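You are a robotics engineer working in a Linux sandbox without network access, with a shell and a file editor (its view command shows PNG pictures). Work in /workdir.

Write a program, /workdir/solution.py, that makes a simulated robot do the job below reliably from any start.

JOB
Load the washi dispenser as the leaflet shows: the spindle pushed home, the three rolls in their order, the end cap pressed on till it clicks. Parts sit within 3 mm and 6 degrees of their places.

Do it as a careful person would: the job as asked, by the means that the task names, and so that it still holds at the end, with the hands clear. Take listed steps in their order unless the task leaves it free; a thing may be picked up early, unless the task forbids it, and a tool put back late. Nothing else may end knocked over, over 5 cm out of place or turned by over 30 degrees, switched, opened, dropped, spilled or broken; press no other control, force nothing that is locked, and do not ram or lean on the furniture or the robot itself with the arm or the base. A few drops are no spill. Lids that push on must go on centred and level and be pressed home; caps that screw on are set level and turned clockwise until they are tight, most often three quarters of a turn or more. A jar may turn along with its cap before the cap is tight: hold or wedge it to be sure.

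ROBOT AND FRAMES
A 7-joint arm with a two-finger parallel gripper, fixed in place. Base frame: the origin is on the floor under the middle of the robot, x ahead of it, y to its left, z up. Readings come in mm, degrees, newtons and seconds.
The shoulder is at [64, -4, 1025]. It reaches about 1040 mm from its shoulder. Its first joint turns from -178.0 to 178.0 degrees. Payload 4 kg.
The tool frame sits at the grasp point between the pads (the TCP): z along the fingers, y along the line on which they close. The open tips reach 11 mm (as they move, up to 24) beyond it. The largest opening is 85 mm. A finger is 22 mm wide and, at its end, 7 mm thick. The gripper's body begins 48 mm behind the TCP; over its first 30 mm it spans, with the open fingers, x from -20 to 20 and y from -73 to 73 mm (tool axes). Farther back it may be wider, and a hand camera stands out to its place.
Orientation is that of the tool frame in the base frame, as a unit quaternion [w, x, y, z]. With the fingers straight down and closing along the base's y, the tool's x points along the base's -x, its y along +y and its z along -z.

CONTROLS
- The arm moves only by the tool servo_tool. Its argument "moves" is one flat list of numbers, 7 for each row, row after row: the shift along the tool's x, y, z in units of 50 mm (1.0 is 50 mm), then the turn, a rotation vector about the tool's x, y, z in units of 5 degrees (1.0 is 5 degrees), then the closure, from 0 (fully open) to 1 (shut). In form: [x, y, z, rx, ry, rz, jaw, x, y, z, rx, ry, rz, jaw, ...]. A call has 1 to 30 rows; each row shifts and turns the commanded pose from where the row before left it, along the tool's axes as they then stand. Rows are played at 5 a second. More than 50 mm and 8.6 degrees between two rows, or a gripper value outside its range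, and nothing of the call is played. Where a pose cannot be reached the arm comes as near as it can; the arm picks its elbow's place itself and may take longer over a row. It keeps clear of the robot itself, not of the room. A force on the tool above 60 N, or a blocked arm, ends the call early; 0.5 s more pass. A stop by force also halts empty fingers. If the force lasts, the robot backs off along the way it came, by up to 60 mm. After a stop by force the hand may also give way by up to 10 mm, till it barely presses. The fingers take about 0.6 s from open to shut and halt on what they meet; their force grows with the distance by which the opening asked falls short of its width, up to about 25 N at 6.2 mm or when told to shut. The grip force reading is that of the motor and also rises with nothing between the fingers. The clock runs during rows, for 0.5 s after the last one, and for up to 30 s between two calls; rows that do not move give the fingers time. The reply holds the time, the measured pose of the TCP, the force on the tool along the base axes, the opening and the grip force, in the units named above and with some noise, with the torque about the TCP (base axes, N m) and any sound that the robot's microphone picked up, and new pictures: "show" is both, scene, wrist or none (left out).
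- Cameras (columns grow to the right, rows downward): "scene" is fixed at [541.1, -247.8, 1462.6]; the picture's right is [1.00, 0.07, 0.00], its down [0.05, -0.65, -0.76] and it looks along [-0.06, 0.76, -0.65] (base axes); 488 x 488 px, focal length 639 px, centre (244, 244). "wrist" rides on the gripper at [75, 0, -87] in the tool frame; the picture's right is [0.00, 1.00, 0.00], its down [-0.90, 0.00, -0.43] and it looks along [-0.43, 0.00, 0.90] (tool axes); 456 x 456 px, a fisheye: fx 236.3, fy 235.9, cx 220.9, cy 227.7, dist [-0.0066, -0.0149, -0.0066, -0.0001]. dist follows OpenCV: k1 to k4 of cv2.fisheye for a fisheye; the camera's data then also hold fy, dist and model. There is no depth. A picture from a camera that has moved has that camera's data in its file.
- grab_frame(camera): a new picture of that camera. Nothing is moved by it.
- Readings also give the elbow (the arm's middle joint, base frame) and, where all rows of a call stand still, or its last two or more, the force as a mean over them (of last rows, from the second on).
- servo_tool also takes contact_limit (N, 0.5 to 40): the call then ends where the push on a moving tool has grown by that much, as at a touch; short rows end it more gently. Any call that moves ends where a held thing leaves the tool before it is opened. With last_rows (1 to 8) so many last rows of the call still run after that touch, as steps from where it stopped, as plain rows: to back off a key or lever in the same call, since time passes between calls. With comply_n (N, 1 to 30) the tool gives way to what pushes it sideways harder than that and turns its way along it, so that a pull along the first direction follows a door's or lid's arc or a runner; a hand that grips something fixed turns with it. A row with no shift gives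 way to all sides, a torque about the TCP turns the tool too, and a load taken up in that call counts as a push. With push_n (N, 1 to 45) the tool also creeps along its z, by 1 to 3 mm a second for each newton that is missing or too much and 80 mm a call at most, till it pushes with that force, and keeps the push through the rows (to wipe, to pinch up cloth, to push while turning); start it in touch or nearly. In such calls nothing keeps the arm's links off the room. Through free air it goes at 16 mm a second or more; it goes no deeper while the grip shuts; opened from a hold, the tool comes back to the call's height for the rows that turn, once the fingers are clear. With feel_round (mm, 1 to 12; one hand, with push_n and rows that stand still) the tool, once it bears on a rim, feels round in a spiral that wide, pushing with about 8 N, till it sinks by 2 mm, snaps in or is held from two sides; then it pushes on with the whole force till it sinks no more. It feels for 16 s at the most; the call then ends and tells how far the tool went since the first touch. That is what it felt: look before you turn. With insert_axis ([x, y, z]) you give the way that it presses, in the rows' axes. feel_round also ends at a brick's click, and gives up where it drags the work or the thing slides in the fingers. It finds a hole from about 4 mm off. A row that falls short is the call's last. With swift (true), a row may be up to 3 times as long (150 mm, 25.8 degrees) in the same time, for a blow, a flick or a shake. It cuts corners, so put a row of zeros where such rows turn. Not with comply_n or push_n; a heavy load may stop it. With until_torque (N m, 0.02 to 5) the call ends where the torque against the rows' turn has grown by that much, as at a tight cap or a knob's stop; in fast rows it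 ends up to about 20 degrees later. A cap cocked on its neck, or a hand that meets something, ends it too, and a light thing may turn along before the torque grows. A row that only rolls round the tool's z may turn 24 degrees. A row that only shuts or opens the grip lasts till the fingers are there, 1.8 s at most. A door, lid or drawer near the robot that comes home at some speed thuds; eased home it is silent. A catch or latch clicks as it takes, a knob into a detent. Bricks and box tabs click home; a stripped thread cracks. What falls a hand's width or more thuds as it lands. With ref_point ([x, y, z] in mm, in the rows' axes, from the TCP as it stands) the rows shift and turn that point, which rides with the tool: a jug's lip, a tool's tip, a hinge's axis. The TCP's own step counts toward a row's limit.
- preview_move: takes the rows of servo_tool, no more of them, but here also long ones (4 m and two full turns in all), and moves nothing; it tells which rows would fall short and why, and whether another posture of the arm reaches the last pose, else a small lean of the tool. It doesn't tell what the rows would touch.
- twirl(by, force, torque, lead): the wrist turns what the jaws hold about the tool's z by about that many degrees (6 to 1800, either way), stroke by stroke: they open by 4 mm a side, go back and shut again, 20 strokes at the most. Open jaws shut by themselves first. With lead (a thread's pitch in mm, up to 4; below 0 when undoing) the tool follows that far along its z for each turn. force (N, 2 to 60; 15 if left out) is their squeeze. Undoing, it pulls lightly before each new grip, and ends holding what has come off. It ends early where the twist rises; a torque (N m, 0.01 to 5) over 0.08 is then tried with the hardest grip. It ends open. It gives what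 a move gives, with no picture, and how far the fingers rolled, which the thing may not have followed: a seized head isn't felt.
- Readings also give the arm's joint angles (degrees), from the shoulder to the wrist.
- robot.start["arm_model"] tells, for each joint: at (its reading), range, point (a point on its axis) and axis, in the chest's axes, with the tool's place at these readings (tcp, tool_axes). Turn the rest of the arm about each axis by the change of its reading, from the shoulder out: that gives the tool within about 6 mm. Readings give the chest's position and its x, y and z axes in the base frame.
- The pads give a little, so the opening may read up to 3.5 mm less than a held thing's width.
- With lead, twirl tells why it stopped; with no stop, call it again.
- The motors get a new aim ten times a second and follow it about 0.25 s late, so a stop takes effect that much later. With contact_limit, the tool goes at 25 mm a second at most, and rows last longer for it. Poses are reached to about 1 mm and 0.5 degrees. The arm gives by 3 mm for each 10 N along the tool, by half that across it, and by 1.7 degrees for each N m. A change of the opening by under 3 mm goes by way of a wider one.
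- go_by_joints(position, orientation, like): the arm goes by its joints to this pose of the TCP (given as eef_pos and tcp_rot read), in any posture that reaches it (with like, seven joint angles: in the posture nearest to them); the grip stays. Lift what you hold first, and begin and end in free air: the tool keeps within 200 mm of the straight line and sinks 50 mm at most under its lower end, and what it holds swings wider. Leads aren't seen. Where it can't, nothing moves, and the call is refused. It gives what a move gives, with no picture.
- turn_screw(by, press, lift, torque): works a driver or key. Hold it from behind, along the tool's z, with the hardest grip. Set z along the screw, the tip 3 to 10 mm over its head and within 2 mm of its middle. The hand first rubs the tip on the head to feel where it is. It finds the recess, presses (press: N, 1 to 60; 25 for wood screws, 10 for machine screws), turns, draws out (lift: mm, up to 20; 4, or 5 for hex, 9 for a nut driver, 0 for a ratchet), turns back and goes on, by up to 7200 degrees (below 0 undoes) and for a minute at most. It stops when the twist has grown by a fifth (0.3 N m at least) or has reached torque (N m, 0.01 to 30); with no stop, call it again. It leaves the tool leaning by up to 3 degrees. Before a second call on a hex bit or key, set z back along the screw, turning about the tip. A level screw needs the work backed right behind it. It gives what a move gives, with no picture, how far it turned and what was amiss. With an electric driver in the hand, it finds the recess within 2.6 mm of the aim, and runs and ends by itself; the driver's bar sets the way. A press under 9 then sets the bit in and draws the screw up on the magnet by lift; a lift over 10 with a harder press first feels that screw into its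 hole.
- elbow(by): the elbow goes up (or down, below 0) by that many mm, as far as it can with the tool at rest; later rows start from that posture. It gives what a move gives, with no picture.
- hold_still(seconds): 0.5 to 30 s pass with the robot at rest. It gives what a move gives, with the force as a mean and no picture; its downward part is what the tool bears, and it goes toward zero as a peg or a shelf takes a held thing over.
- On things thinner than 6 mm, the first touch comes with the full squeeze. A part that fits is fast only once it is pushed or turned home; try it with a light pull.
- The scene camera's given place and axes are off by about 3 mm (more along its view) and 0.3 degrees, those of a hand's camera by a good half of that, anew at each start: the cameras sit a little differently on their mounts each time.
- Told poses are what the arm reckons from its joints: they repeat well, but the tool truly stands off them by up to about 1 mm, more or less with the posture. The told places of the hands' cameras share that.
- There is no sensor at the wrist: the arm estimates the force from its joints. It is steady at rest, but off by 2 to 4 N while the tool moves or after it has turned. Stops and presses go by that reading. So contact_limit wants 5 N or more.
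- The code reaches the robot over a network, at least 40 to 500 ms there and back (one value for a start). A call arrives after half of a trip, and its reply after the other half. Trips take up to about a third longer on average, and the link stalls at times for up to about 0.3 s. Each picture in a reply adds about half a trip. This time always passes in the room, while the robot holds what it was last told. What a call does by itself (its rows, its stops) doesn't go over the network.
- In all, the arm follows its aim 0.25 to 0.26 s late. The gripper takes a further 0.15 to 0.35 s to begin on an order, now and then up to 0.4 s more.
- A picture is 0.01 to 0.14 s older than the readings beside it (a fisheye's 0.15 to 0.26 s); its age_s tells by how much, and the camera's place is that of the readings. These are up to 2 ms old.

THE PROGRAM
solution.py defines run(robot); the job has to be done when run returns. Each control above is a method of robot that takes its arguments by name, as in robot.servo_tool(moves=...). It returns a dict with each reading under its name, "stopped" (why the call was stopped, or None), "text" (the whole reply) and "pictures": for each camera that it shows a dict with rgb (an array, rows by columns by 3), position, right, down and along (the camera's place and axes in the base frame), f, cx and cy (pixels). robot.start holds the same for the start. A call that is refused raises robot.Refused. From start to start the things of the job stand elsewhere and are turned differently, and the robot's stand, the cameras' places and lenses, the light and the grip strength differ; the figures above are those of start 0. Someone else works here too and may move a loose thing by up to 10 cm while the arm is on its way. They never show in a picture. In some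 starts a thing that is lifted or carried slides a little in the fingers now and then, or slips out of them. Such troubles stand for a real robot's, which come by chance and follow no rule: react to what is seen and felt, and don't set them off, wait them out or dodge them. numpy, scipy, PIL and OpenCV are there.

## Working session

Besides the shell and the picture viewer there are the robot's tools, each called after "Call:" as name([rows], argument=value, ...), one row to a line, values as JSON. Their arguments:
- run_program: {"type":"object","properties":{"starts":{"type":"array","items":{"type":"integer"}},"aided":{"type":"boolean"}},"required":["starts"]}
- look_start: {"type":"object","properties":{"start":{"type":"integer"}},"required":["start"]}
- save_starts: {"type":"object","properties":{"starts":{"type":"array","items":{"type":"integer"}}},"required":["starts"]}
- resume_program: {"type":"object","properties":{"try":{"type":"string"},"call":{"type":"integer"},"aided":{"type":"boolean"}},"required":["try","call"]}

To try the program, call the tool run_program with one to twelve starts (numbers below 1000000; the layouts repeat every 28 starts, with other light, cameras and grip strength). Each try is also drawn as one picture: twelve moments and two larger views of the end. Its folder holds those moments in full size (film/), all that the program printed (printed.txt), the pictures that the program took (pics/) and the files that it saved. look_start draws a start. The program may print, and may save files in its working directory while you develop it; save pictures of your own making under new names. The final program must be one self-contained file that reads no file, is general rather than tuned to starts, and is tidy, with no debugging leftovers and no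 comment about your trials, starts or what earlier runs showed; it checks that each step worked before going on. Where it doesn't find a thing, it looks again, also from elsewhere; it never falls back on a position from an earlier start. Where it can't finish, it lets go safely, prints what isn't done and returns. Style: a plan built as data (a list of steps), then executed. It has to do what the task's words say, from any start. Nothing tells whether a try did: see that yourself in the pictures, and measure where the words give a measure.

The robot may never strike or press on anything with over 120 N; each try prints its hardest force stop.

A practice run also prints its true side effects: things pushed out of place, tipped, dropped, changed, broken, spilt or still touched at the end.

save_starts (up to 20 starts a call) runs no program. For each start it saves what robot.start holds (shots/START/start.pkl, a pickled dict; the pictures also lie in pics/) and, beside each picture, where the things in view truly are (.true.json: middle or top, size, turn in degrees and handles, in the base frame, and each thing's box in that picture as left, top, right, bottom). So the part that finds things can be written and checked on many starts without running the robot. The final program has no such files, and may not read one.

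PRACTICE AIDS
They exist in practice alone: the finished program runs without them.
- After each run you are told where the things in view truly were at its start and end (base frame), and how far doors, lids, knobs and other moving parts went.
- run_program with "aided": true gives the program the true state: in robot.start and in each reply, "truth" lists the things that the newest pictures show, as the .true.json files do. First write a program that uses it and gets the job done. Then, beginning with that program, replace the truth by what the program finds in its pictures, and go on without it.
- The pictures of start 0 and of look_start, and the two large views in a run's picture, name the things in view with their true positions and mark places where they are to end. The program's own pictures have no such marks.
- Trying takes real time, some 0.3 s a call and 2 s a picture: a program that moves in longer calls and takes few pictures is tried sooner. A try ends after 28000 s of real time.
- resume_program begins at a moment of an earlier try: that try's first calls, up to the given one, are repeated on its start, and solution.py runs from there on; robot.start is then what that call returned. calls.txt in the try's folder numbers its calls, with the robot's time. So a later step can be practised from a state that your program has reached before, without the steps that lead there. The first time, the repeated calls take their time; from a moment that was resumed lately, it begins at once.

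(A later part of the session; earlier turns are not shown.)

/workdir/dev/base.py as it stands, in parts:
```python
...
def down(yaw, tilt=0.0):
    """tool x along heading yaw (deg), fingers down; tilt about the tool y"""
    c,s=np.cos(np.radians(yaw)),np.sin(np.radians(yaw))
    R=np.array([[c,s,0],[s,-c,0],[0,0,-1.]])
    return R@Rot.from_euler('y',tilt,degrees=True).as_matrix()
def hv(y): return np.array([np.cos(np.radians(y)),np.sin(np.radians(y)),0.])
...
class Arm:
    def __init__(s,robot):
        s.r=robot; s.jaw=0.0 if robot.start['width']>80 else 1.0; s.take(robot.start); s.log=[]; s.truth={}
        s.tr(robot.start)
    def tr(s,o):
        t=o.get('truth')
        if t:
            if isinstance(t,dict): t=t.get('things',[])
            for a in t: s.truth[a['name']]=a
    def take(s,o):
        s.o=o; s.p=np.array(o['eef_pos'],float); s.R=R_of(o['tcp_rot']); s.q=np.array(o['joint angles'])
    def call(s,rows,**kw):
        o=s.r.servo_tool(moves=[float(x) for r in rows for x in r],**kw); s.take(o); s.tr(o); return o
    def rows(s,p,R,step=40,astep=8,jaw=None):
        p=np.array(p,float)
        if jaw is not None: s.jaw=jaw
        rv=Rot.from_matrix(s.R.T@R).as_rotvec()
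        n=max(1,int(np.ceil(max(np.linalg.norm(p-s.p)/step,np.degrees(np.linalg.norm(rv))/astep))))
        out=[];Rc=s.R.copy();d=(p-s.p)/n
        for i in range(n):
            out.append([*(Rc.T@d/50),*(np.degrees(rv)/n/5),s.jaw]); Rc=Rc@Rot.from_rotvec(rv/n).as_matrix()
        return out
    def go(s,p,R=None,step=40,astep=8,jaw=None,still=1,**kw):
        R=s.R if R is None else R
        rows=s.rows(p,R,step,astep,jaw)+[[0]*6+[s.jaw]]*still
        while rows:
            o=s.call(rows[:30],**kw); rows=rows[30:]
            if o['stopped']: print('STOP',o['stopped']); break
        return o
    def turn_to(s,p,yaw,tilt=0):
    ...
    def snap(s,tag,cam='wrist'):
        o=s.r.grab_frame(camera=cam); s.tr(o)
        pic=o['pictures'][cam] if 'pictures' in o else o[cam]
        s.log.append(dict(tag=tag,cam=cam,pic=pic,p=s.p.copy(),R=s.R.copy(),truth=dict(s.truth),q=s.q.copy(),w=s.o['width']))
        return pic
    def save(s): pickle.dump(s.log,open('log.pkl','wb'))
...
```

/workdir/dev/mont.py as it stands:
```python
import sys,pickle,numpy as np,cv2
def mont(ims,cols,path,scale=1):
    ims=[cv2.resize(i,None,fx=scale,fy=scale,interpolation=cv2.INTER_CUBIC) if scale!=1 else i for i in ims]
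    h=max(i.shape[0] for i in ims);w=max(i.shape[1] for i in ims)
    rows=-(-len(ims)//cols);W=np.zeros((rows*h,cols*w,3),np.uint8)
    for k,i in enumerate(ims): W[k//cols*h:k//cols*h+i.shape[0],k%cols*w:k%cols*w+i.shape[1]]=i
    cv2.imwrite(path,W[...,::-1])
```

View /workdir/v/a.png

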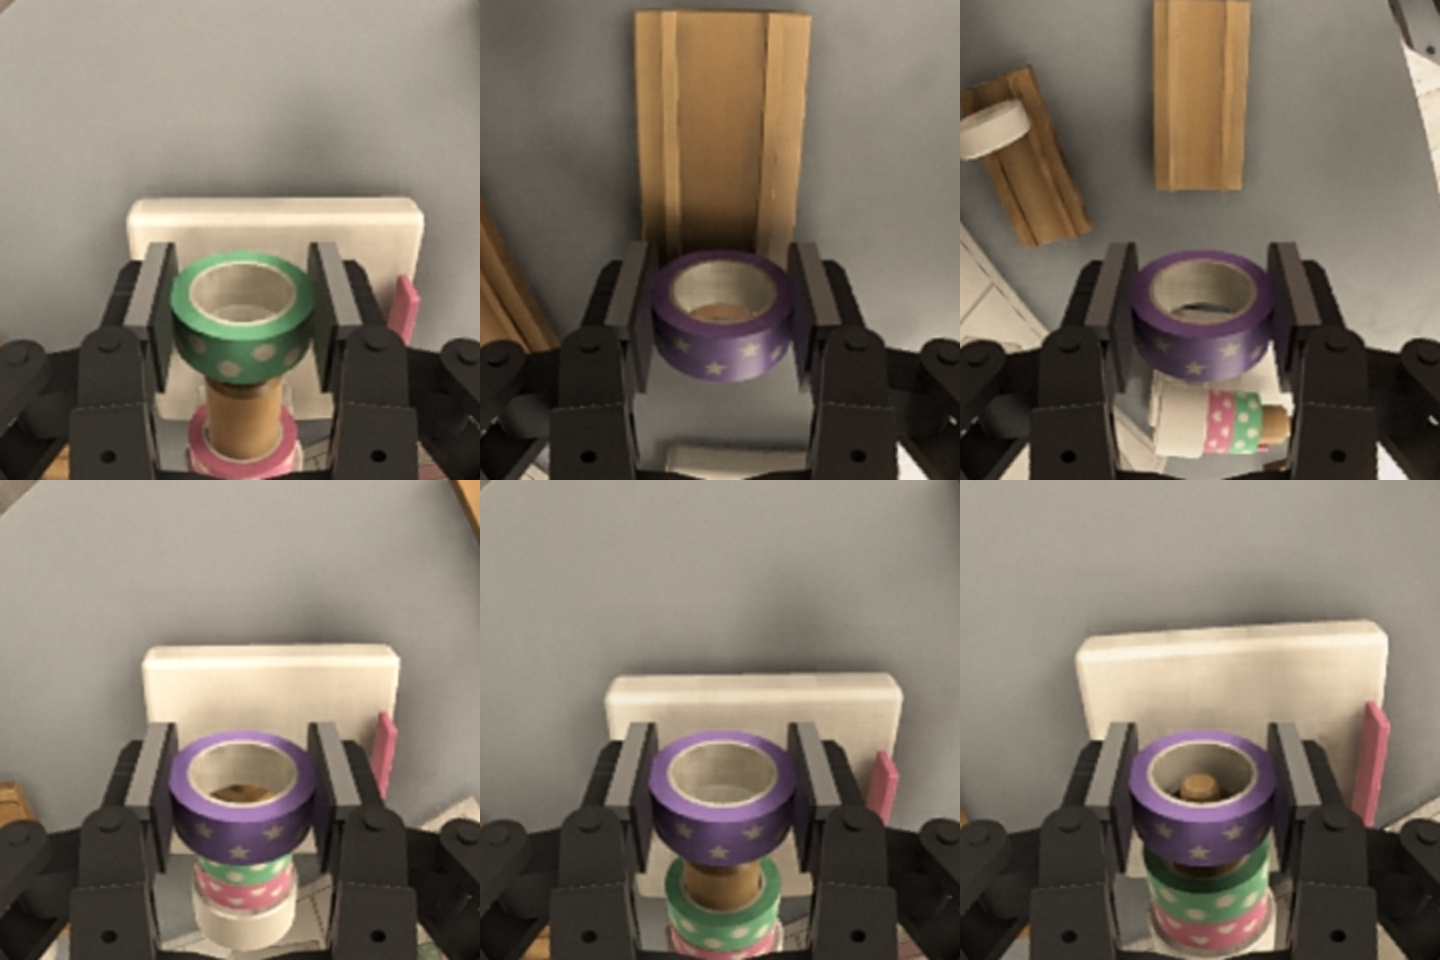

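```bash
cd /workdir; cat > dev/e4.py <<'EOF'
def jw(w): return 1-w/85
def run(robot):
    A=Arm(robot)
    T={k:dict(v) for k,v in A.truth.items()}
    d=T['washi dispenser']; u=hv(d['yaw']); v=hv(d['yaw']+90); H=np.array(d['centre'])-25*u+12.5*v; H[2]=798
    B=np.array([u,v,Z])
    def rep(t):
        o=A.o; print(t,'t',o['time_s'],'rel',B@(A.p-H),'F',B@np.array(o.get('mean force',o['force'])),'w',o['width'],o['stopped'],{k:o[k] for k in o if k not in KEYS})
    KEYS=set(robot.start)|{"joints allow a turn about the tool's z of",'pictures','mean force'}
    for i in range(3): A.call([[0,0,0,0,0,0,0]]*2); rep('zero')
    for i in range(4): A.call([[0.02,0,0,0,0,0,0]]); rep('1mm')
    for i in range(4): A.call([[0.005,0,0,0,0,0,0]]); rep('.25mm')
    for name,yo,off,dz,home,start in [('wooden spindle',-90,10,15,28,53),('pink washi roll',90,6,12,13.5,75),('green washi roll',-90,6,12,28.5,75),('purple washi roll',-90,6,12,43.5,75),('end cap',-90,6,12,61.5,75)]:
        t=T[name]; c=np.array(t['centre']); y=t['yaw']+yo; g=c+hv(y)*off+Z*dz
        A.turn_to(np.array([g[0],g[1],880]),y); A.go(g+Z*35,jaw=jw(58),still=3); A.snap('pre '+name)
        A.go(g,step=10,contact_limit=12)
        A.go(A.p,jaw=1,still=3); A.snap('grip '+name)
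        A.go(A.p+Z*100); A.snap('lift '+name)
        p=H+u*start+Z*dz
        A.turn_to(np.array([p[0],p[1],880]),d['yaw']); A.go(p+Z*30,still=2); A.snap('above '+name);A.go(p,step=10,still=2); A.snap('front '+name); rep('front')
        e=B@(np.array(A.truth[name]['centre'])-H); print('truth',e)
        if abs(e[2])>1.2: A.go(A.p-Z*e[2],still=2); A.snap('front '+name)
        if name!='end cap':
            A.go(A.p-u*(start-home+4),step=3,still=0,contact_limit=5); rep('pushed')
            A.call([[0,0,0,0,0,0,1]]*3); rep('still')
        else:
            for i in range(16):
                A.call([[-.03,0,0,0,0,0,1]]+[[0,0,0,0,0,0,1]]*2); rep('cap')
                if (B@np.array(A.o['mean force']))[0]>10: break
        A.snap('home '+name); print(A.truth[name],A.truth['washi dispenser'])
        A.go(A.p,jaw=jw(58),still=3); A.go(A.p+Z*50); A.snap('left '+name); print(A.truth[name],A.truth['washi dispenser'])
        A.go(A.p+Z*30)
    A.save()
EOF
cat dev/base.py dev/e4.py > solution.py
```

```text
(no output)
```

Call:
run_program(starts=[19], aided=true)

```text
start 19: the program ran to its end; ended at 153 s after 128 calls; force stops 0; side effects: none; picture: runs/006_start19/film.png
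truly, at the start (base frame, mm): washi dispenser middle [466.0, 418.0, 780.0], turned -58.0 degrees; wooden spindle middle [756.0, 269.0, 760.0], turned 65.0 degrees; pink washi roll middle [610.0, 380.0, 767.0], turned -141.0 degrees; green washi roll middle [590.0, 230.0, 767.0], turned 25.0 degrees; purple washi roll middle [567.0, 280.0, 767.0], turned 25.0 degrees; end cap middle [643.0, 336.0, 767.0], turned 38.0 degrees; purple bead middle [292.0, 566.0, 757.0], turned -45.0 degrees; gold spacer middle [259.0, 599.0, 754.0], turned -45.0 degrees; heart bead middle [227.0, 631.0, 760.0], turned -45.0 degrees; knurled end knob middle [332.0, 606.0, 758.0], turned -135.0 degrees; bead board middle [279.0, 619.0, 748.0], turned -45.0 degrees; green bead middle [299.0, 639.0, 757.0], turned -45.0 degrees; gold spacer middle [266.0, 671.0, 754.0], turned -45.0 degrees; marble pen holder middle [184.0, 735.0, 762.0], turned -45.0 degrees
truly, at the end (base frame, mm): washi dispenser middle [466.0, 419.0, 780.0], turned -57.0 degrees; wooden spindle middle [756.0, 269.0, 760.0], turned 65.0 degrees; pink washi roll middle [475.0, 445.0, 779.0], turned -148.0 degrees; green washi roll middle [478.0, 429.0, 779.0], turned 32.0 degrees; purple washi roll middle [484.0, 415.0, 779.0], turned 32.0 degrees; end cap middle [494.0, 401.0, 779.0], turned -148.0 degrees; leaflet middle [628.0, 556.0, 883.0], turned -49.0 degrees; roll rest middle [626.0, 358.0, 745.0], turned -51.0 degrees; roll rest middle [579.0, 256.0, 745.0], turned -65.0 degrees; purple bead middle [292.0, 566.0, 757.0], turned -45.0 degrees; knurled end knob middle [332.0, 606.0, 758.0], turned -135.0 degrees; green bead middle [299.0, 639.0, 757.0], turned -45.0 degrees; gold spacer middle [259.0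, 599.0, 754.0], turned -45.0 degrees; spindle rest middle [762.0, 267.0, 745.0], turned -25.0 degrees; bead board middle [279.0, 619.0, 748.0], turned -45.0 degrees; heart bead middle [227.0, 631.0, 760.0], turned -45.0 degrees
 got"}
still t 110.0 rel [45.08  0.19 11.2 ] F [ 0.47  0.65 -0.59] w 37.6 None {}
{'name': 'purple washi roll', 'centre': [484.0, 414.0, 796.0], 'size': [38.0, 38.0, 15.0], 'yaw': 41.0, 'tilt': 90, 'foot_top_z': [776.0, 816.0]} {'name': 'washi dispenser', 'centre': [466.0, 418.0, 780.0], 'size': [110.0, 105.0, 80.0], 'yaw': -58.0, 'tilt': 0, 'foot_top_z': [740.0, 820.0]}
{'name': 'purple washi roll', 'centre': [482.0, 412.0, 779.0], 'size': [38.0, 38.0, 15.0], 'yaw': 30.0, 'tilt': 90, 'foot_top_z': [756.0, 802.0]} {'name': 'washi dispenser', 'centre': [466.0, 418.0, 780.0], 'size': [110.0, 105.0, 80.0], 'yaw': -58.0, 'tilt': 0, 'foot_top_z': [740.0, 820.0]}
front t 128.9 rel [75.62  0.2  12.1 ] F [-0.27  0.05 -0.14] w 37.2 None {}
truth [68.46  0.44  1.  ]
cap t 130.3 rel [73.78 -0.29 12.3 ] F [-0.53  0.3   0.12] w 37.2 None {}
cap t 131.5 rel [71.81 -0.24 12.4 ] F [ 1.06 -0.68 -0.41] w 37.2 None {}
cap t 132.7 rel [70.57 -0.53 12.2 ] F [ 1.28 -1.55 -0.52] w 37.2 None {}
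cap t 133.9 rel [68.9  -0.55 11.6 ] F [ 0.1  -0.7  -0.75] w 37.2 None {}
cap t 135.2 rel [67.14 -0.16 12.  ] F [-0.56 -1.89 -0.54] w 37.2 None {}
cap t 136.5 rel [66.52  0.35 11.8 ] F [-0.85 -0.2  -0.57] w 37.2 None {}
cap t 137.7 rel [64.7   0.08 11.8 ] F [-1.13 -0.9  -0.15] w 37.2 None {}
cap t 138.9 rel [63.32 -0.24 11.9 ] F [-0.15 -0.01  0.37] w 37.2 None {}
cap t 140.1 rel [61.18 -0.08 11.8 ] F [ 0.06  0.35 -1.52] w 37.2 None {}
cap t 141.3 rel [59.94 -0.37 12.  ] F [ 0.49  0.45 -1.08] w 37.2 None {}
cap t 142.5 rel [59.73 -0.13 12.2 ] F [ 1.32  0.41 -1.06] w 37.2 None {}
cap t 143.7 rel [59.62  0.06 12.3 ] F [ 2.73 -1.07 -0.66] w 37.2 None {}
cap t 144.9 rel [59.62  0.06 12.2 ] F [ 4.33 -1.04 -0.95] w 37.2 None {}
cap t 146.2 rel [59.57 -0.02 12.3 ] F [ 5.51 -1.03 -1.22] w 37.2 None {}
cap t 147.4 rel [58.44  0.45 12.5 ] F [ 5.77 -0.55 -0.11] w 37.2 None {}
cap t 148.6 rel [57.9  0.9 12.4] F [ 7.27 -0.97 -0.13] w 37.2 None {}
{'name': 'end cap', 'centre': [491.0, 403.0, 799.0], 'size': [38.0, 38.0, 15.0], 'yaw': -142.0, 'tilt': 89, 'foot_top_z': [777.0, 821.0]} {'name': 'washi dispenser', 'centre': [466.0, 419.0, 780.0], 'size': [110.0, 105.0, 80.0], 'yaw': -57.0, 'tilt': 0, 'foot_top_z': [740.0, 820.0]}
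{'name': 'end cap', 'centre': [494.0, 401.0, 779.0], 'size': [38.0, 38.0, 15.0], 'yaw': -148.0, 'tilt': 90, 'foot_top_z': [755.0, 803.0]} {'name': 'washi dispenser', 'centre': [466.0, 419.0, 780.0], 'size': [110.0, 105.0, 80.0], 'yaw': -57.0, 'tilt': 0, 'foot_top_z': [740.0, 820.0]}
```

```bash
cd /workdir; cat runs/006*/printed.txt | cut -c1-300 | sed "s/None {}//; s/'size[^]]*\]//g; s/'foot[^]]*\]//g"
```

```text
zero t 1.0 rel [-125.48 -248.41  272.7 ] F [ 0.19 -0.53  0.3 ] w 85.2 
zero t 2.0 rel [-125.48 -248.41  272.7 ] F [-0.14 -0.9   0.8 ] w 85.2 
zero t 3.0 rel [-125.48 -248.41  272.7 ] F [ 0.   -0.98  1.08] w 85.2 
1mm t 3.8 rel [-126.03 -249.48  272.8 ] F [ 2.01 -1.49  0.5 ] w 85.2 
1mm t 4.6 rel [-126.47 -250.38  272.9 ] F [ 1.53 -0.95  1.  ] w 85.2 
1mm t 5.4 rel [-127.09 -251.17  272.8 ] F [0.19 0.12 0.4 ] w 85.2 
1mm t 6.2 rel [-128.01 -251.89  273.  ] F [ 1.45 -0.32  0.6 ] w 85.2 
.25mm t 7.1 rel [-127.87 -251.86  273.1 ] F [1.8  0.05 0.1 ] w 85.2 
.25mm t 7.9 rel [-127.87 -251.86  273.  ] F [ 1.75 -0.03  0.1 ] w 85.2 
.25mm t 8.7 rel [-127.87 -251.86  273.  ] F [ 2.   -0.19  0.8 ] w 85.2 
.25mm t 9.5 rel [-128.28 -252.9   273.  ] F [ 3.07 -0.74  1.7 ] w 85.2 
front t 31.5 rel [52.98  0.2  14.2 ] F [ 0.83 -1.64  0.42] w 0.0 
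truth [305.04 154.48 -38.  ]
pushed t 35.6 rel [22.96  0.09 52.2 ] F [ 0.22 -0.96 -0.5 ] w 0.0 
still t 36.9 rel [23.29  0.24 52.7 ] F [ 0.63 -1.28 -0.16] w 0.0 
{'name': 'wooden spindle', 'centre': [756.0, 269.0, 760.0], , 'yaw': 65.0, 'tilt': 90, } {'name': 'washi dispenser', 'centre': [466.0, 418.0, 780.0], , 'yaw': -58.0, 'tilt': 0, }
{'name': 'wooden spindle', 'centre': [756.0, 269.0, 760.0], , 'yaw': 65.0, 'tilt': 90, } {'name': 'washi dispenser', 'centre': [466.0, 418.0, 780.0], , 'yaw': -58.0, 'tilt': 0, }
front t 55.4 rel [75.02 -0.01 12.3 ] F [-0.79 -0.1   0.37] w 37.2 
truth [68.46  0.44  1.  ]
STOP stopped in row 22: the force on the tool changed by as much as was asked; the commanded pose now lies on the row's line, as far along as the tool got
pushed t 60.7 rel [14.89  0.19 11.6 ] F [ 2.61 -0.92  0.8 ] w 37.2 stopped in row 22: the force on the tool changed by as much as was asked; the commanded pose now lies on the row's line, as far along as the tool got {'stopped in row 22': "the force on the tool changed by as much as was asked; the c
still t 61.9 rel [14.85  0.33 11.8 ] F [ 2.62 -1.26  0.86] w 37.2 
{'name': 'pink washi roll', 'centre': [468.0, 439.0, 799.0], , 'yaw': -146.0, 'tilt': 89, } {'name': 'washi dispenser', 'centre': [466.0, 418.0, 780.0], , 'yaw': -58.0, 'tilt': 0, }
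{'name': 'pink washi roll', 'centre': [475.0, 443.0, 779.0], , 'yaw': -148.0, 'tilt': 90, } {'name': 'washi dispenser', 'centre': [466.0, 418.0, 780.0], , 'yaw': -58.0, 'tilt': 0, }
front t 81.7 rel [75.02 -0.01 11.9 ] F [ 0.05 -0.58 -0.02] w 37.6 
truth [69.31 -0.09  1.  ]
STOP stopped in row 11: the force on the tool changed by as much as was asked; the commanded pose now lies on the row's line, as far along as the tool got
pushed t 84.7 rel [48.54  2.15 24.6 ] F [ 2.2  -0.43 13.1 ] w 0.0 stopped in row 11: the force on the tool changed by as much as was asked; the commanded pose now lies on the row's line, as far along as the tool got {'stopped in row 11': "the force on the tool changed by as much as was asked; the co
still t 85.9 rel [48.63  2.1  24.5 ] F [ 2.17 -0.23 13.36] w 0.0 
{'name': 'green washi roll', 'centre': [487.0, 416.0, 780.0], , 'yaw': -40.0, 'tilt': 82, } {'name': 'washi dispenser', 'centre': [466.0, 418.0, 780.0], , 'yaw': -58.0, 'tilt': 0, }
{'name': 'green washi roll', 'centre': [487.0, 412.0, 779.0], , 'yaw': 19.0, 'tilt': 90, } {'name': 'washi dispenser', 'centre': [466.0, 418.0, 780.0], , 'yaw': -58.0, 'tilt': 0, }
front t 105.4 rel [74.85  0.1  11.6 ] F [ 0.12  0.56 -0.6 ] w 37.6 
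truth [67.93 -0.41 -1.  ]
STOP stopped in row 12: the force on the tool changed by as much as was asked; the commanded pose now lies on the row's line, as far along as the tool got
pushed t 108.8 rel [45.16  0.14 11.1 ] F [ 0.7   0.74 -1.  ] w 37.6 stopped in row 12: the force on the tool changed by as much as was asked; the commanded pose now lies on the row's line, as far along as the tool got {'stopped in row 12': "the force on the tool changed by as much as was asked; the 
still t 110.0 rel [45.08  0.19 11.2 ] F [ 0.47  0.65 -0.59] w 37.6 
{'name': 'purple washi roll', 'centre': [484.0, 414.0, 796.0], , 'yaw': 41.0, 'tilt': 90, } {'name': 'washi dispenser', 'centre': [466.0, 418.0, 780.0], , 'yaw': -58.0, 'tilt': 0, }
{'name': 'purple washi roll', 'centre': [482.0, 412.0, 779.0], , 'yaw': 30.0, 'tilt': 90, } {'name': 'washi dispenser', 'centre': [466.0, 418.0, 780.0], , 'yaw': -58.0, 'tilt': 0, }
front t 128.9 rel [75.62  0.2  12.1 ] F [-0.27  0.05 -0.14] w 37.2 
truth [68.46  0.44  1.  ]
cap t 130.3 rel [73.78 -0.29 12.3 ] F [-0.53  0.3   0.12] w 37.2 
cap t 131.5 rel [71.81 -0.24 12.4 ] F [ 1.06 -0.68 -0.41] w 37.2 
cap t 132.7 rel [70.57 -0.53 12.2 ] F [ 1.28 -1.55 -0.52] w 37.2 
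cap t 133.9 rel [68.9  -0.55 11.6 ] F [ 0.1  -0.7  -0.75] w 37.2 
cap t 135.2 rel [67.14 -0.16 12.  ] F [-0.56 -1.89 -0.54] w 37.2 
cap t 136.5 rel [66.52  0.35 11.8 ] F [-0.85 -0.2  -0.57] w 37.2 
cap t 137.7 rel [64.7   0.08 11.8 ] F [-1.13 -0.9  -0.15] w 37.2 
cap t 138.9 rel [63.32 -0.24 11.9 ] F [-0.15 -0.01  0.37] w 37.2 
cap t 140.1 rel [61.18 -0.08 11.8 ] F [ 0.06  0.35 -1.52] w 37.2 
cap t 141.3 rel [59.94 -0.37 12.  ] F [ 0.49  0.45 -1.08] w 37.2 
cap t 142.5 rel [59.73 -0.13 12.2 ] F [ 1.32  0.41 -1.06] w 37.2 
cap t 143.7 rel [59.62  0.06 12.3 ] F [ 2.73 -1.07 -0.66] w 37.2 
cap t 144.9 rel [59.62  0.06 12.2 ] F [ 4.33 -1.04 -0.95] w 37.2 
cap t 146.2 rel [59.57 -0.02 12.3 ] F [ 5.51 -1.03 -1.22] w 37.2 
cap t 147.4 rel [58.44  0.45 12.5 ] F [ 5.77 -0.55 -0.11] w 37.2 
cap t 148.6 rel [57.9  0.9 12.4] F [ 7.27 -0.97 -0.13] w 37.2 
{'name': 'end cap', 'centre': [491.0, 403.0, 799.0], , 'yaw': -142.0, 'tilt': 89, } {'name': 'washi dispenser', 'centre': [466.0, 419.0, 780.0], , 'yaw': -57.0, 'tilt': 0, }
{'name': 'end cap', 'centre': [494.0, 401.0, 779.0], , 'yaw': -148.0, 'tilt': 90, } {'name': 'washi dispenser', 'centre': [466.0, 419.0, 780.0], , 'yaw': -57.0, 'tilt': 0, }
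```

```bash
cd /workdir; python3 -c "
import sys;sys.path.insert(0,'dev')
from mont import *
np.set_printoptions(precision=3,suppress=True)
L=pickle.load(open('runs/006_start19/log.pkl','rb'))
for l in L[:3]: print(l['tag'],l['p'],l['R'][:,2],l['q'],l['w'])
mont([L[i]['pic']['rgb'][130:370,100:340] for i in [0,1,2]],3,'v/a.png',2)
"; head -16 runs/006_start19/calls.txt
```

```text
pre wooden spindle [728.7 273.3 875.4] [ 0.014  0.005 -1.   ] [ 23.   76.1  39.3   2.2 -39.  101.3 -31.2] 58.0
grip wooden spindle [743.5 268.6 829.9] [ 0.021  0.014 -1.   ] [ 22.2  79.8  50.6   1.8 -50.6  97.6 -30.4] 0.0
lift wooden spindle [741.6 267.9 851.9] [ 0.027  0.016 -0.999] [ 22.1  78.2  50.4   1.4 -50.4  99.1 -30.6] 0.0
1 1.0 s servo_tool
2 2.0 s servo_tool
3 3.0 s servo_tool
4 3.8 s servo_tool
5 4.6 s servo_tool
6 5.4 s servo_tool
7 6.2 s servo_tool
8 7.1 s servo_tool
9 7.9 s servo_tool
10 8.7 s servo_tool
11 9.5 s servo_tool
12 12.7 s servo_tool
13 16.3 s servo_tool
14 17.8 s servo_tool
15 17.9 s grab_frame
16 20.9 s servo_tool
```

View /workdir/v/a.png

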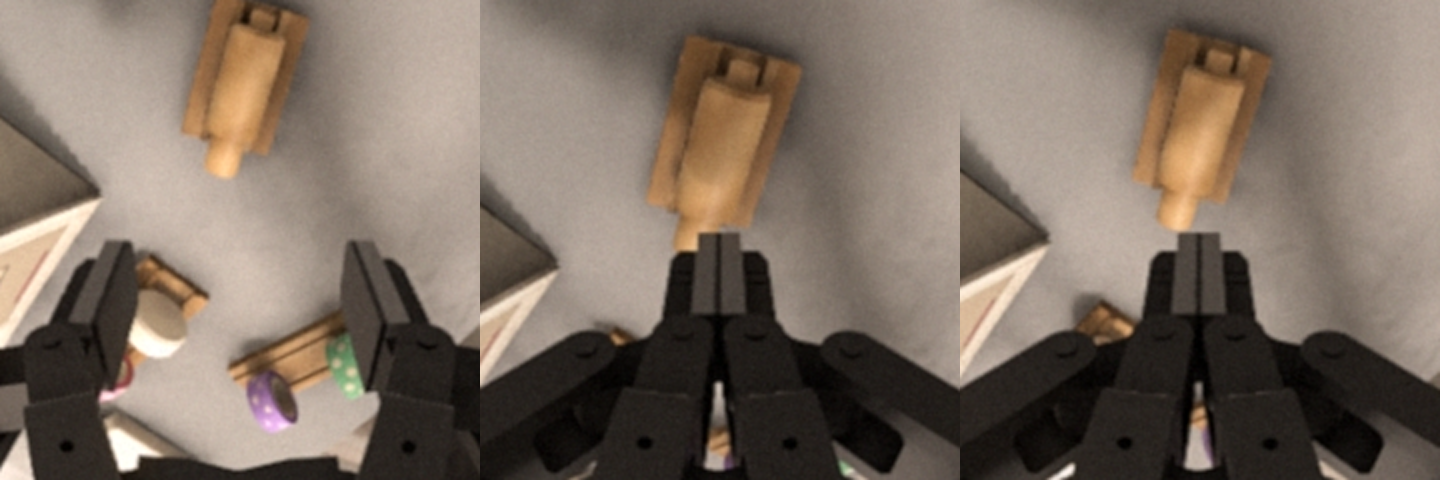

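```bash
cd /workdir; python3 - <<'EOF'
s=open('dev/base.py').read()
s=s.replace("s.tr(robot.start)\n","s.tr(robot.start); s.cp,s.cR=s.p.copy(),s.R.copy()\n",1)
s=s.replace("s.take(o); s.tr(o); return o","""s.take(o); s.tr(o)
        for r in rows:
            s.cp=s.cp+s.cR@np.array(r[:3])*50; s.cR=s.cR@Rot.from_rotvec(np.radians(np.array(r[3:6])*5)).as_matrix()
        if o['stopped']: s.cp,s.cR=s.p.copy(),s.R.copy()
        return o""")
a=s.index("        rv=Rot.from_matrix"); b=s.index("        for i in range(n)")
s=s[:a]+s[a:b].replace("s.R","s.cR").replace("s.p","s.cp")+s[b:]
s=s.replace("R=s.R if R is None","R=s.cR if R is None").replace("print('STOP',o['stopped']); ","")
open('dev/base.py','w').write(s)
s=open('dev/e4.py').read()
s='\n'.join(l for l in s.split('\n') if "rep('zero')" not in l and "rep('1mm')" not in l and "rep('.25mm')" not in l)
s=s.replace("A.go(A.p","A.go(A.cp").replace("'F',B@","'cmd',B@(A.cp-H),'F',B@").replace("range(16)","range(20)").replace(">10: break",">14: break").replace("o['stopped'],{k:o[k] for k in o if k not in KEYS}","bool(o['stopped']),{k:o[k] for k in o if k not in KEYS and 'stopped' not in k}")
open('dev/e4.py','w').write(s)
EOF
cat dev/base.py dev/e4.py > solution.py
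```

```text
(no output)
```

Call:
run_program(starts=[13], aided=true)

```text
start 13: the program ran to its end; ended at 179 s after 123 calls; force stops 0; side effects: none; picture: runs/007_start13/film.png
truly, at the start (base frame, mm): washi dispenser middle [398.0, 432.0, 780.0], turned -97.0 degrees; wooden spindle middle [685.0, 122.0, 760.0], turned 22.0 degrees; pink washi roll middle [580.0, 307.0, 767.0], turned -113.0 degrees; green washi roll middle [547.0, 167.0, 767.0], turned 36.0 degrees; purple washi roll middle [514.0, 212.0, 767.0], turned 36.0 degrees; end cap middle [630.0, 284.0, 767.0], turned 67.0 degrees; roll rest middle [531.0, 190.0, 745.0], turned -54.0 degrees; roll rest middle [605.0, 295.0, 745.0], turned -23.0 degrees; spindle rest middle [688.0, 117.0, 745.0], turned -68.0 degrees; leaflet middle [600.0, 489.0, 883.0], turned -45.0 degrees
truly, at the end (base frame, mm): washi dispenser middle [401.0, 444.0, 780.0], turned -96.0 degrees; pink washi roll middle [415.0, 459.0, 796.0], turned 98.0 degrees; green washi roll middle [413.0, 444.0, 796.0], turned 26.0 degrees; purple washi roll middle [412.0, 429.0, 795.0], turned 99.0 degrees; end cap middle [410.0, 412.0, 796.0], turned 161.0 degrees; leaflet middle [600.0, 489.0, 883.0], turned -45.0 degrees; purple bead middle [257.0, 531.0, 757.0], turned -45.0 degrees; knurled end knob middle [296.0, 571.0, 758.0], turned -135.0 degrees; roll rest middle [605.0, 296.0, 745.0], turned -23.0 degrees; green bead middle [264.0, 603.0, 757.0], turned -45.0 degrees; gold spacer middle [224.0, 564.0, 754.0], turned -45.0 degrees; bead board middle [244.0, 583.0, 748.0], turned -45.0 degrees; roll rest middle [530.0, 189.0, 745.0], turned -53.0 degrees; heart bead middle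 [192.0, 596.0, 760.0], turned -45.0 degrees; marble pen holder middle [148.0, 700.0, 762.0], turned -45.0 degrees; spindle rest middle [688.0, 117.0, 745.0], turned -68.0 degrees
-1.06  2.49] w 37.1 False {}
truth [68.81 -0.07  3.  ]
cap t 147.4 rel [73.75 -0.07  9.1 ] cmd [73.5  0.   9. ] F [ 0.65 -2.04  2.  ] w 37.1 False {}
cap t 148.7 rel [71.79  0.3   8.9 ] cmd [72.  0.  9.] F [ 1.01 -0.29  1.56] w 37.1 False {}
cap t 150.1 rel [70.86  0.49  9.  ] cmd [70.5  0.   9. ] F [ 1.76 -0.5   1.8 ] w 37.1 False {}
cap t 151.5 rel [69.66  0.44  9.2 ] cmd [69.  0.  9.] F [ 1.39 -0.31  3.19] w 37.1 False {}
cap t 152.9 rel [67.08  0.12  9.1 ] cmd [67.5 -0.   9. ] F [ 0.92 -0.46  1.38] w 37.1 False {}
cap t 154.3 rel [66.38  0.04  9.  ] cmd [66. -0.  9.] F [ 2.06 -0.31  0.86] w 37.1 False {}
cap t 155.6 rel [64.4  0.6  8.9] cmd [64.5 -0.   9. ] F [ 1.52 -0.43  2.02] w 37.1 False {}
cap t 157.0 rel [63.59 -0.21  8.9 ] cmd [63. -0.  9.] F [ 1.97 -0.3   1.77] w 37.1 False {}
cap t 158.4 rel [63.33  0.27  8.8 ] cmd [61.5 -0.   9. ] F [ 3.86 -2.27  2.78] w 37.1 False {}
cap t 159.8 rel [63.23  0.25  8.6 ] cmd [60. -0.  9.] F [ 6.28 -1.95  3.39] w 37.1 False {}
cap t 161.1 rel [62.87  0.71  8.4 ] cmd [58.5 -0.   9. ] F [ 9.08 -1.53  3.24] w 37.1 False {}
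cap t 162.5 rel [61.62  0.26  9.2 ] cmd [57. -0.  9.] F [ 9.9  -0.84  4.28] w 37.1 False {'heard': 'snap'}
cap t 163.9 rel [60.65  0.74  9.1 ] cmd [55.5 -0.   9. ] F [ 9.87 -1.83  4.53] w 37.1 False {}
cap t 165.3 rel [60.25  0.69  9.  ] cmd [54. -0.  9.] F [12.22 -0.45  5.08] w 37.1 False {}
cap t 166.7 rel [58.53  0.79  8.8 ] cmd [52.5 -0.   9. ] F [10.51 -1.2   2.8 ] w 37.1 False {}
cap t 168.1 rel [56.88  1.09  8.6 ] cmd [51. -0.  9.] F [10.89 -0.94  3.38] w 37.1 False {}
cap t 169.5 rel [54.15  1.15  8.7 ] cmd [49.5 -0.   9. ] F [9.98 0.28 5.03] w 37.1 False {}
cap t 170.8 rel [52.03  1.2   8.7 ] cmd [48. -0.  9.] F [ 9.55 -1.04  2.4 ] w 37.1 False {}
cap t 172.2 rel [52.03  1.2   8.9 ] cmd [46.5 -0.   9. ] F [11.49 -1.21  2.58] w 37.1 False {}
cap t 173.6 rel [48.99  1.33  8.7 ] cmd [45. -0.  9.] F [10.93  0.5   3.41] w 37.1 False {}
{'name': 'end cap', 'centre': [409.0, 412.0, 797.0], 'size': [38.0, 38.0, 15.0], 'yaw': 167.0, 'tilt': 91, 'foot_top_z': [775.0, 818.0]} {'name': 'washi dispenser', 'centre': [401.0, 444.0, 780.0], 'size': [110.0, 105.0, 80.0], 'yaw': -96.0, 'tilt': 0, 'foot_top_z': [740.0, 820.0]}
{'name': 'end cap', 'centre': [410.0, 412.0, 796.0], 'size': [38.0, 38.0, 15.0], 'yaw': 161.0, 'tilt': 92, 'foot_top_z': [774.0, 818.0]} {'name': 'washi dispenser', 'centre': [401.0, 444.0, 780.0], 'size': [110.0, 105.0, 80.0], 'yaw': -96.0, 'tilt': 0, 'foot_top_z': [740.0, 820.0]}
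```

```bash
cd /workdir; cat runs/007*/printed.txt | cut -c1-300 | sed "s/False {}//; s/'size[^]]*\]//g; s/'foot[^]]*\]//g"
```

```text
front t 24.4 rel [53.15  0.33 16.5 ] cmd [53.  0. 15.] F [ 2.06 -1.4   1.76] w 23.4 
truth [43.51  0.86  0.  ]
pushed t 27.7 rel [28.29  0.09 16.1 ] cmd [28.29  0.09 16.1 ] F [ 1.35 -1.14 -1.9 ] w 23.4 True {}
still t 29.1 rel [28.29  0.09 16.1 ] cmd [28.29  0.09 16.1 ] F [ 1.08 -0.97 -2.06] w 23.4 
{'name': 'wooden spindle', 'centre': [411.0, 437.0, 798.0], , 'yaw': -11.0, 'tilt': 90, } {'name': 'washi dispenser', 'centre': [398.0, 432.0, 780.0], , 'yaw': -97.0, 'tilt': 0, }
{'name': 'wooden spindle', 'centre': [411.0, 437.0, 797.0], , 'yaw': 8.0, 'tilt': 92, } {'name': 'washi dispenser', 'centre': [398.0, 432.0, 780.0], , 'yaw': -97.0, 'tilt': 0, }
front t 53.5 rel [74.85 -0.03 12.9 ] cmd [75.  0. 12.] F [ 1.61 -4.11  0.93] w 37.4 
truth [68.81 -0.07  0.  ]
pushed t 59.2 rel [14.33 -0.31 12.8 ] cmd [14.33 -0.31 12.8 ] F [ 1.46 -0.42 -0.5 ] w 37.4 True {}
still t 60.6 rel [14.42 -0.2  13.5 ] cmd [14.33 -0.31 12.8 ] F [ 0.18 -0.28 -0.58] w 37.4 
{'name': 'pink washi roll', 'centre': [412.0, 447.0, 799.0], , 'yaw': 156.0, 'tilt': 91, } {'name': 'washi dispenser', 'centre': [398.0, 432.0, 780.0], , 'yaw': -97.0, 'tilt': 0, }
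{'name': 'pink washi roll', 'centre': [412.0, 447.0, 797.0], , 'yaw': 152.0, 'tilt': 91, } {'name': 'washi dispenser', 'centre': [398.0, 432.0, 780.0], , 'yaw': -97.0, 'tilt': 0, }
front t 83.5 rel [75.61  0.36 11.8 ] cmd [75.  0. 12.] F [ 0.96 -0.56  1.81] w 37.4 
truth [68.81 -0.07  2.  ]
pushed t 90.0 rel [29.06  0.39  9.5 ] cmd [29.06  0.39  9.5 ] F [ 1.89  0.23 -0.7 ] w 37.4 True {}
still t 91.3 rel [29.07  0.29  9.5 ] cmd [29.06  0.39  9.5 ] F [ 1.57  0.35 -1.06] w 37.4 
{'name': 'green washi roll', 'centre': [411.0, 432.0, 798.0], , 'yaw': -7.0, 'tilt': 90, } {'name': 'washi dispenser', 'centre': [398.0, 432.0, 780.0], , 'yaw': -97.0, 'tilt': 0, }
{'name': 'green washi roll', 'centre': [410.0, 432.0, 796.0], , 'yaw': 4.0, 'tilt': 91, } {'name': 'washi dispenser', 'centre': [398.0, 432.0, 780.0], , 'yaw': -97.0, 'tilt': 0, }
front t 114.1 rel [75.76 -0.02 12.2 ] cmd [75.  0. 12.] F [-0.98 -1.15  2.43] w 37.4 
truth [69.8   0.05  1.  ]
pushed t 117.8 rel [43.67 -0.43 12.1 ] cmd [43.67 -0.43 12.1 ] F [ 3.03  1.58 -0.6 ] w 37.4 True {}
still t 119.2 rel [43.67 -0.43 12.1 ] cmd [43.67 -0.43 12.1 ] F [ 2.73  1.25 -0.99] w 37.4 
{'name': 'purple washi roll', 'centre': [408.0, 417.0, 799.0], , 'yaw': -12.0, 'tilt': 90, } {'name': 'washi dispenser', 'centre': [398.0, 432.0, 780.0], , 'yaw': -97.0, 'tilt': 0, }
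{'name': 'purple washi roll', 'centre': [408.0, 416.0, 795.0], , 'yaw': 55.0, 'tilt': 92, } {'name': 'washi dispenser', 'centre': [398.0, 432.0, 780.0], , 'yaw': -97.0, 'tilt': 0, }
front t 143.9 rel [75.18  0.61 12.3 ] cmd [75.  0. 12.] F [-0.15 -1.06  2.49] w 37.1 
truth [68.81 -0.07  3.  ]
cap t 147.4 rel [73.75 -0.07  9.1 ] cmd [73.5  0.   9. ] F [ 0.65 -2.04  2.  ] w 37.1 
cap t 148.7 rel [71.79  0.3   8.9 ] cmd [72.  0.  9.] F [ 1.01 -0.29  1.56] w 37.1 
cap t 150.1 rel [70.86  0.49  9.  ] cmd [70.5  0.   9. ] F [ 1.76 -0.5   1.8 ] w 37.1 
cap t 151.5 rel [69.66  0.44  9.2 ] cmd [69.  0.  9.] F [ 1.39 -0.31  3.19] w 37.1 
cap t 152.9 rel [67.08  0.12  9.1 ] cmd [67.5 -0.   9. ] F [ 0.92 -0.46  1.38] w 37.1 
cap t 154.3 rel [66.38  0.04  9.  ] cmd [66. -0.  9.] F [ 2.06 -0.31  0.86] w 37.1 
cap t 155.6 rel [64.4  0.6  8.9] cmd [64.5 -0.   9. ] F [ 1.52 -0.43  2.02] w 37.1 
cap t 157.0 rel [63.59 -0.21  8.9 ] cmd [63. -0.  9.] F [ 1.97 -0.3   1.77] w 37.1 
cap t 158.4 rel [63.33  0.27  8.8 ] cmd [61.5 -0.   9. ] F [ 3.86 -2.27  2.78] w 37.1 
cap t 159.8 rel [63.23  0.25  8.6 ] cmd [60. -0.  9.] F [ 6.28 -1.95  3.39] w 37.1 
cap t 161.1 rel [62.87  0.71  8.4 ] cmd [58.5 -0.   9. ] F [ 9.08 -1.53  3.24] w 37.1 
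cap t 162.5 rel [61.62  0.26  9.2 ] cmd [57. -0.  9.] F [ 9.9  -0.84  4.28] w 37.1 False {'heard': 'snap'}
cap t 163.9 rel [60.65  0.74  9.1 ] cmd [55.5 -0.   9. ] F [ 9.87 -1.83  4.53] w 37.1 
cap t 165.3 rel [60.25  0.69  9.  ] cmd [54. -0.  9.] F [12.22 -0.45  5.08] w 37.1 
cap t 166.7 rel [58.53  0.79  8.8 ] cmd [52.5 -0.   9. ] F [10.51 -1.2   2.8 ] w 37.1 
cap t 168.1 rel [56.88  1.09  8.6 ] cmd [51. -0.  9.] F [10.89 -0.94  3.38] w 37.1 
cap t 169.5 rel [54.15  1.15  8.7 ] cmd [49.5 -0.   9. ] F [9.98 0.28 5.03] w 37.1 
cap t 170.8 rel [52.03  1.2   8.7 ] cmd [48. -0.  9.] F [ 9.55 -1.04  2.4 ] w 37.1 
cap t 172.2 rel [52.03  1.2   8.9 ] cmd [46.5 -0.   9. ] F [11.49 -1.21  2.58] w 37.1 
cap t 173.6 rel [48.99  1.33  8.7 ] cmd [45. -0.  9.] F [10.93  0.5   3.41] w 37.1 
{'name': 'end cap', 'centre': [409.0, 412.0, 797.0], , 'yaw': 167.0, 'tilt': 91, } {'name': 'washi dispenser', 'centre': [401.0, 444.0, 780.0], , 'yaw': -96.0, 'tilt': 0, }
{'name': 'end cap', 'centre': [410.0, 412.0, 796.0], , 'yaw': 161.0, 'tilt': 92, } {'name': 'washi dispenser', 'centre': [401.0, 444.0, 780.0], , 'yaw': -96.0, 'tilt': 0, }
```

View /workdir/runs/007_start13/film.png

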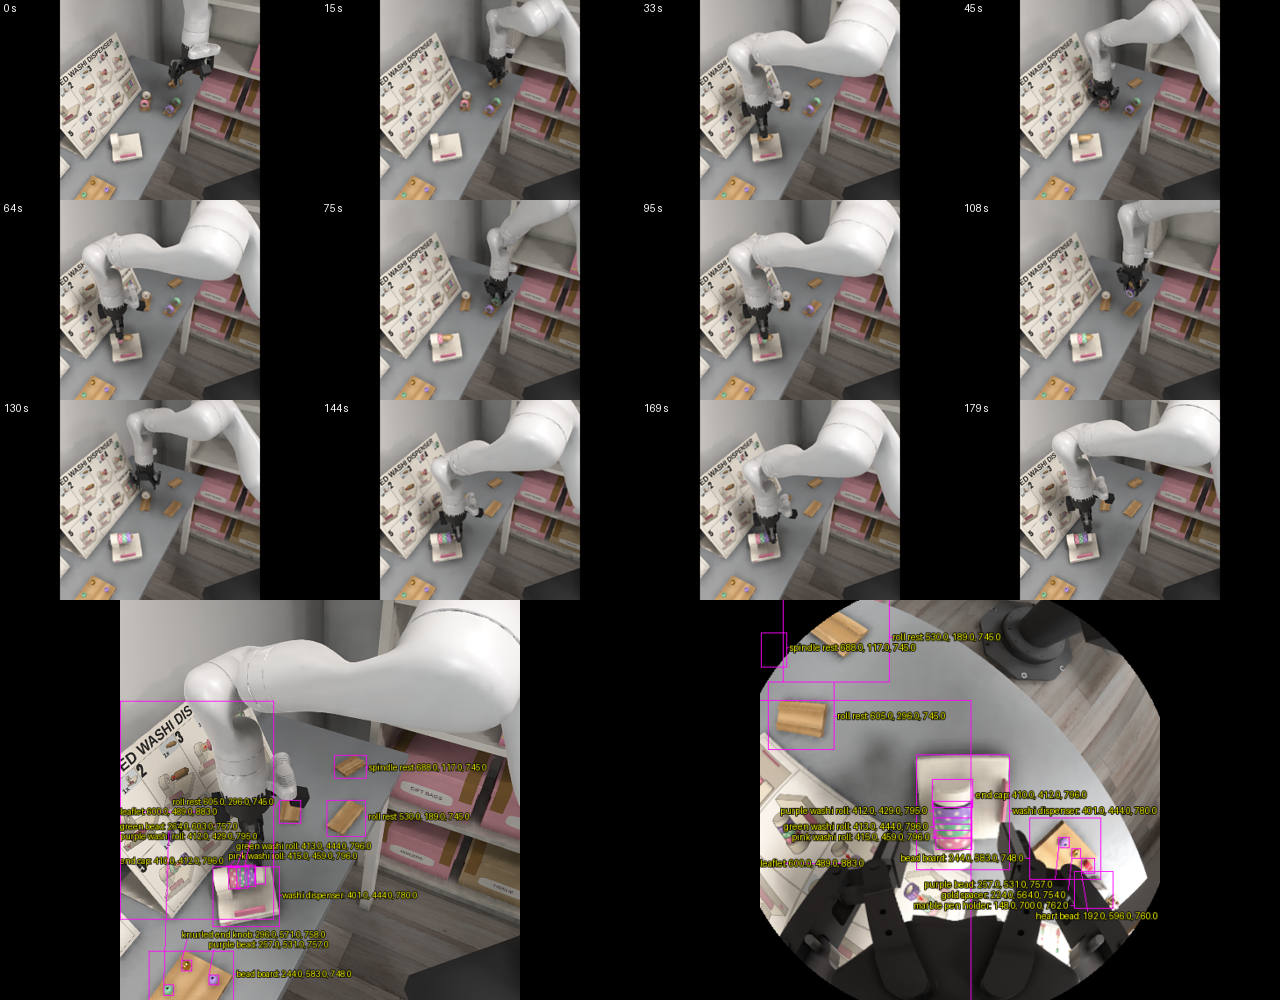

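```bash
cd /workdir; cat > dev/e5.py <<'EOF'
def run(robot):
    A=Arm(robot)
    for az in [45,27,9]:
        p=hv(az)*550+Z*950
        A.turn_to(p,az+90); A.go(p,still=1); A.snap('survey')
    L=A.truth.get('leaflet')
    if L and abs(L['centre'][0]-600)<1:
        c=np.array(L['centre']);t=hv(L['yaw']);n=hv(L['yaw']+90)
        for s,z,dist in [(160,790,165),(160,790,150),(50,800,170),(-100,800,190)]:
            pt=c+t*s-n*(72-(z-740)*.27);pt[2]=z
            R=down(L['yaw']-90,-35); p=pt-R@(np.array([75,0,-87.])+np.array([-.43,0,.9])*dist)
            A.turn_to(p+Z*60-n*30,L['yaw']-90); A.go(p+Z*60-n*30,R); A.go(p,R,still=2,contact_limit=10); print(A.p,p); A.snap('leaflet'); A.go(p+Z*60-n*30)
    A.save()
EOF
cat dev/base.py dev/e5.py > solution.py
```

```text
(no output)
```

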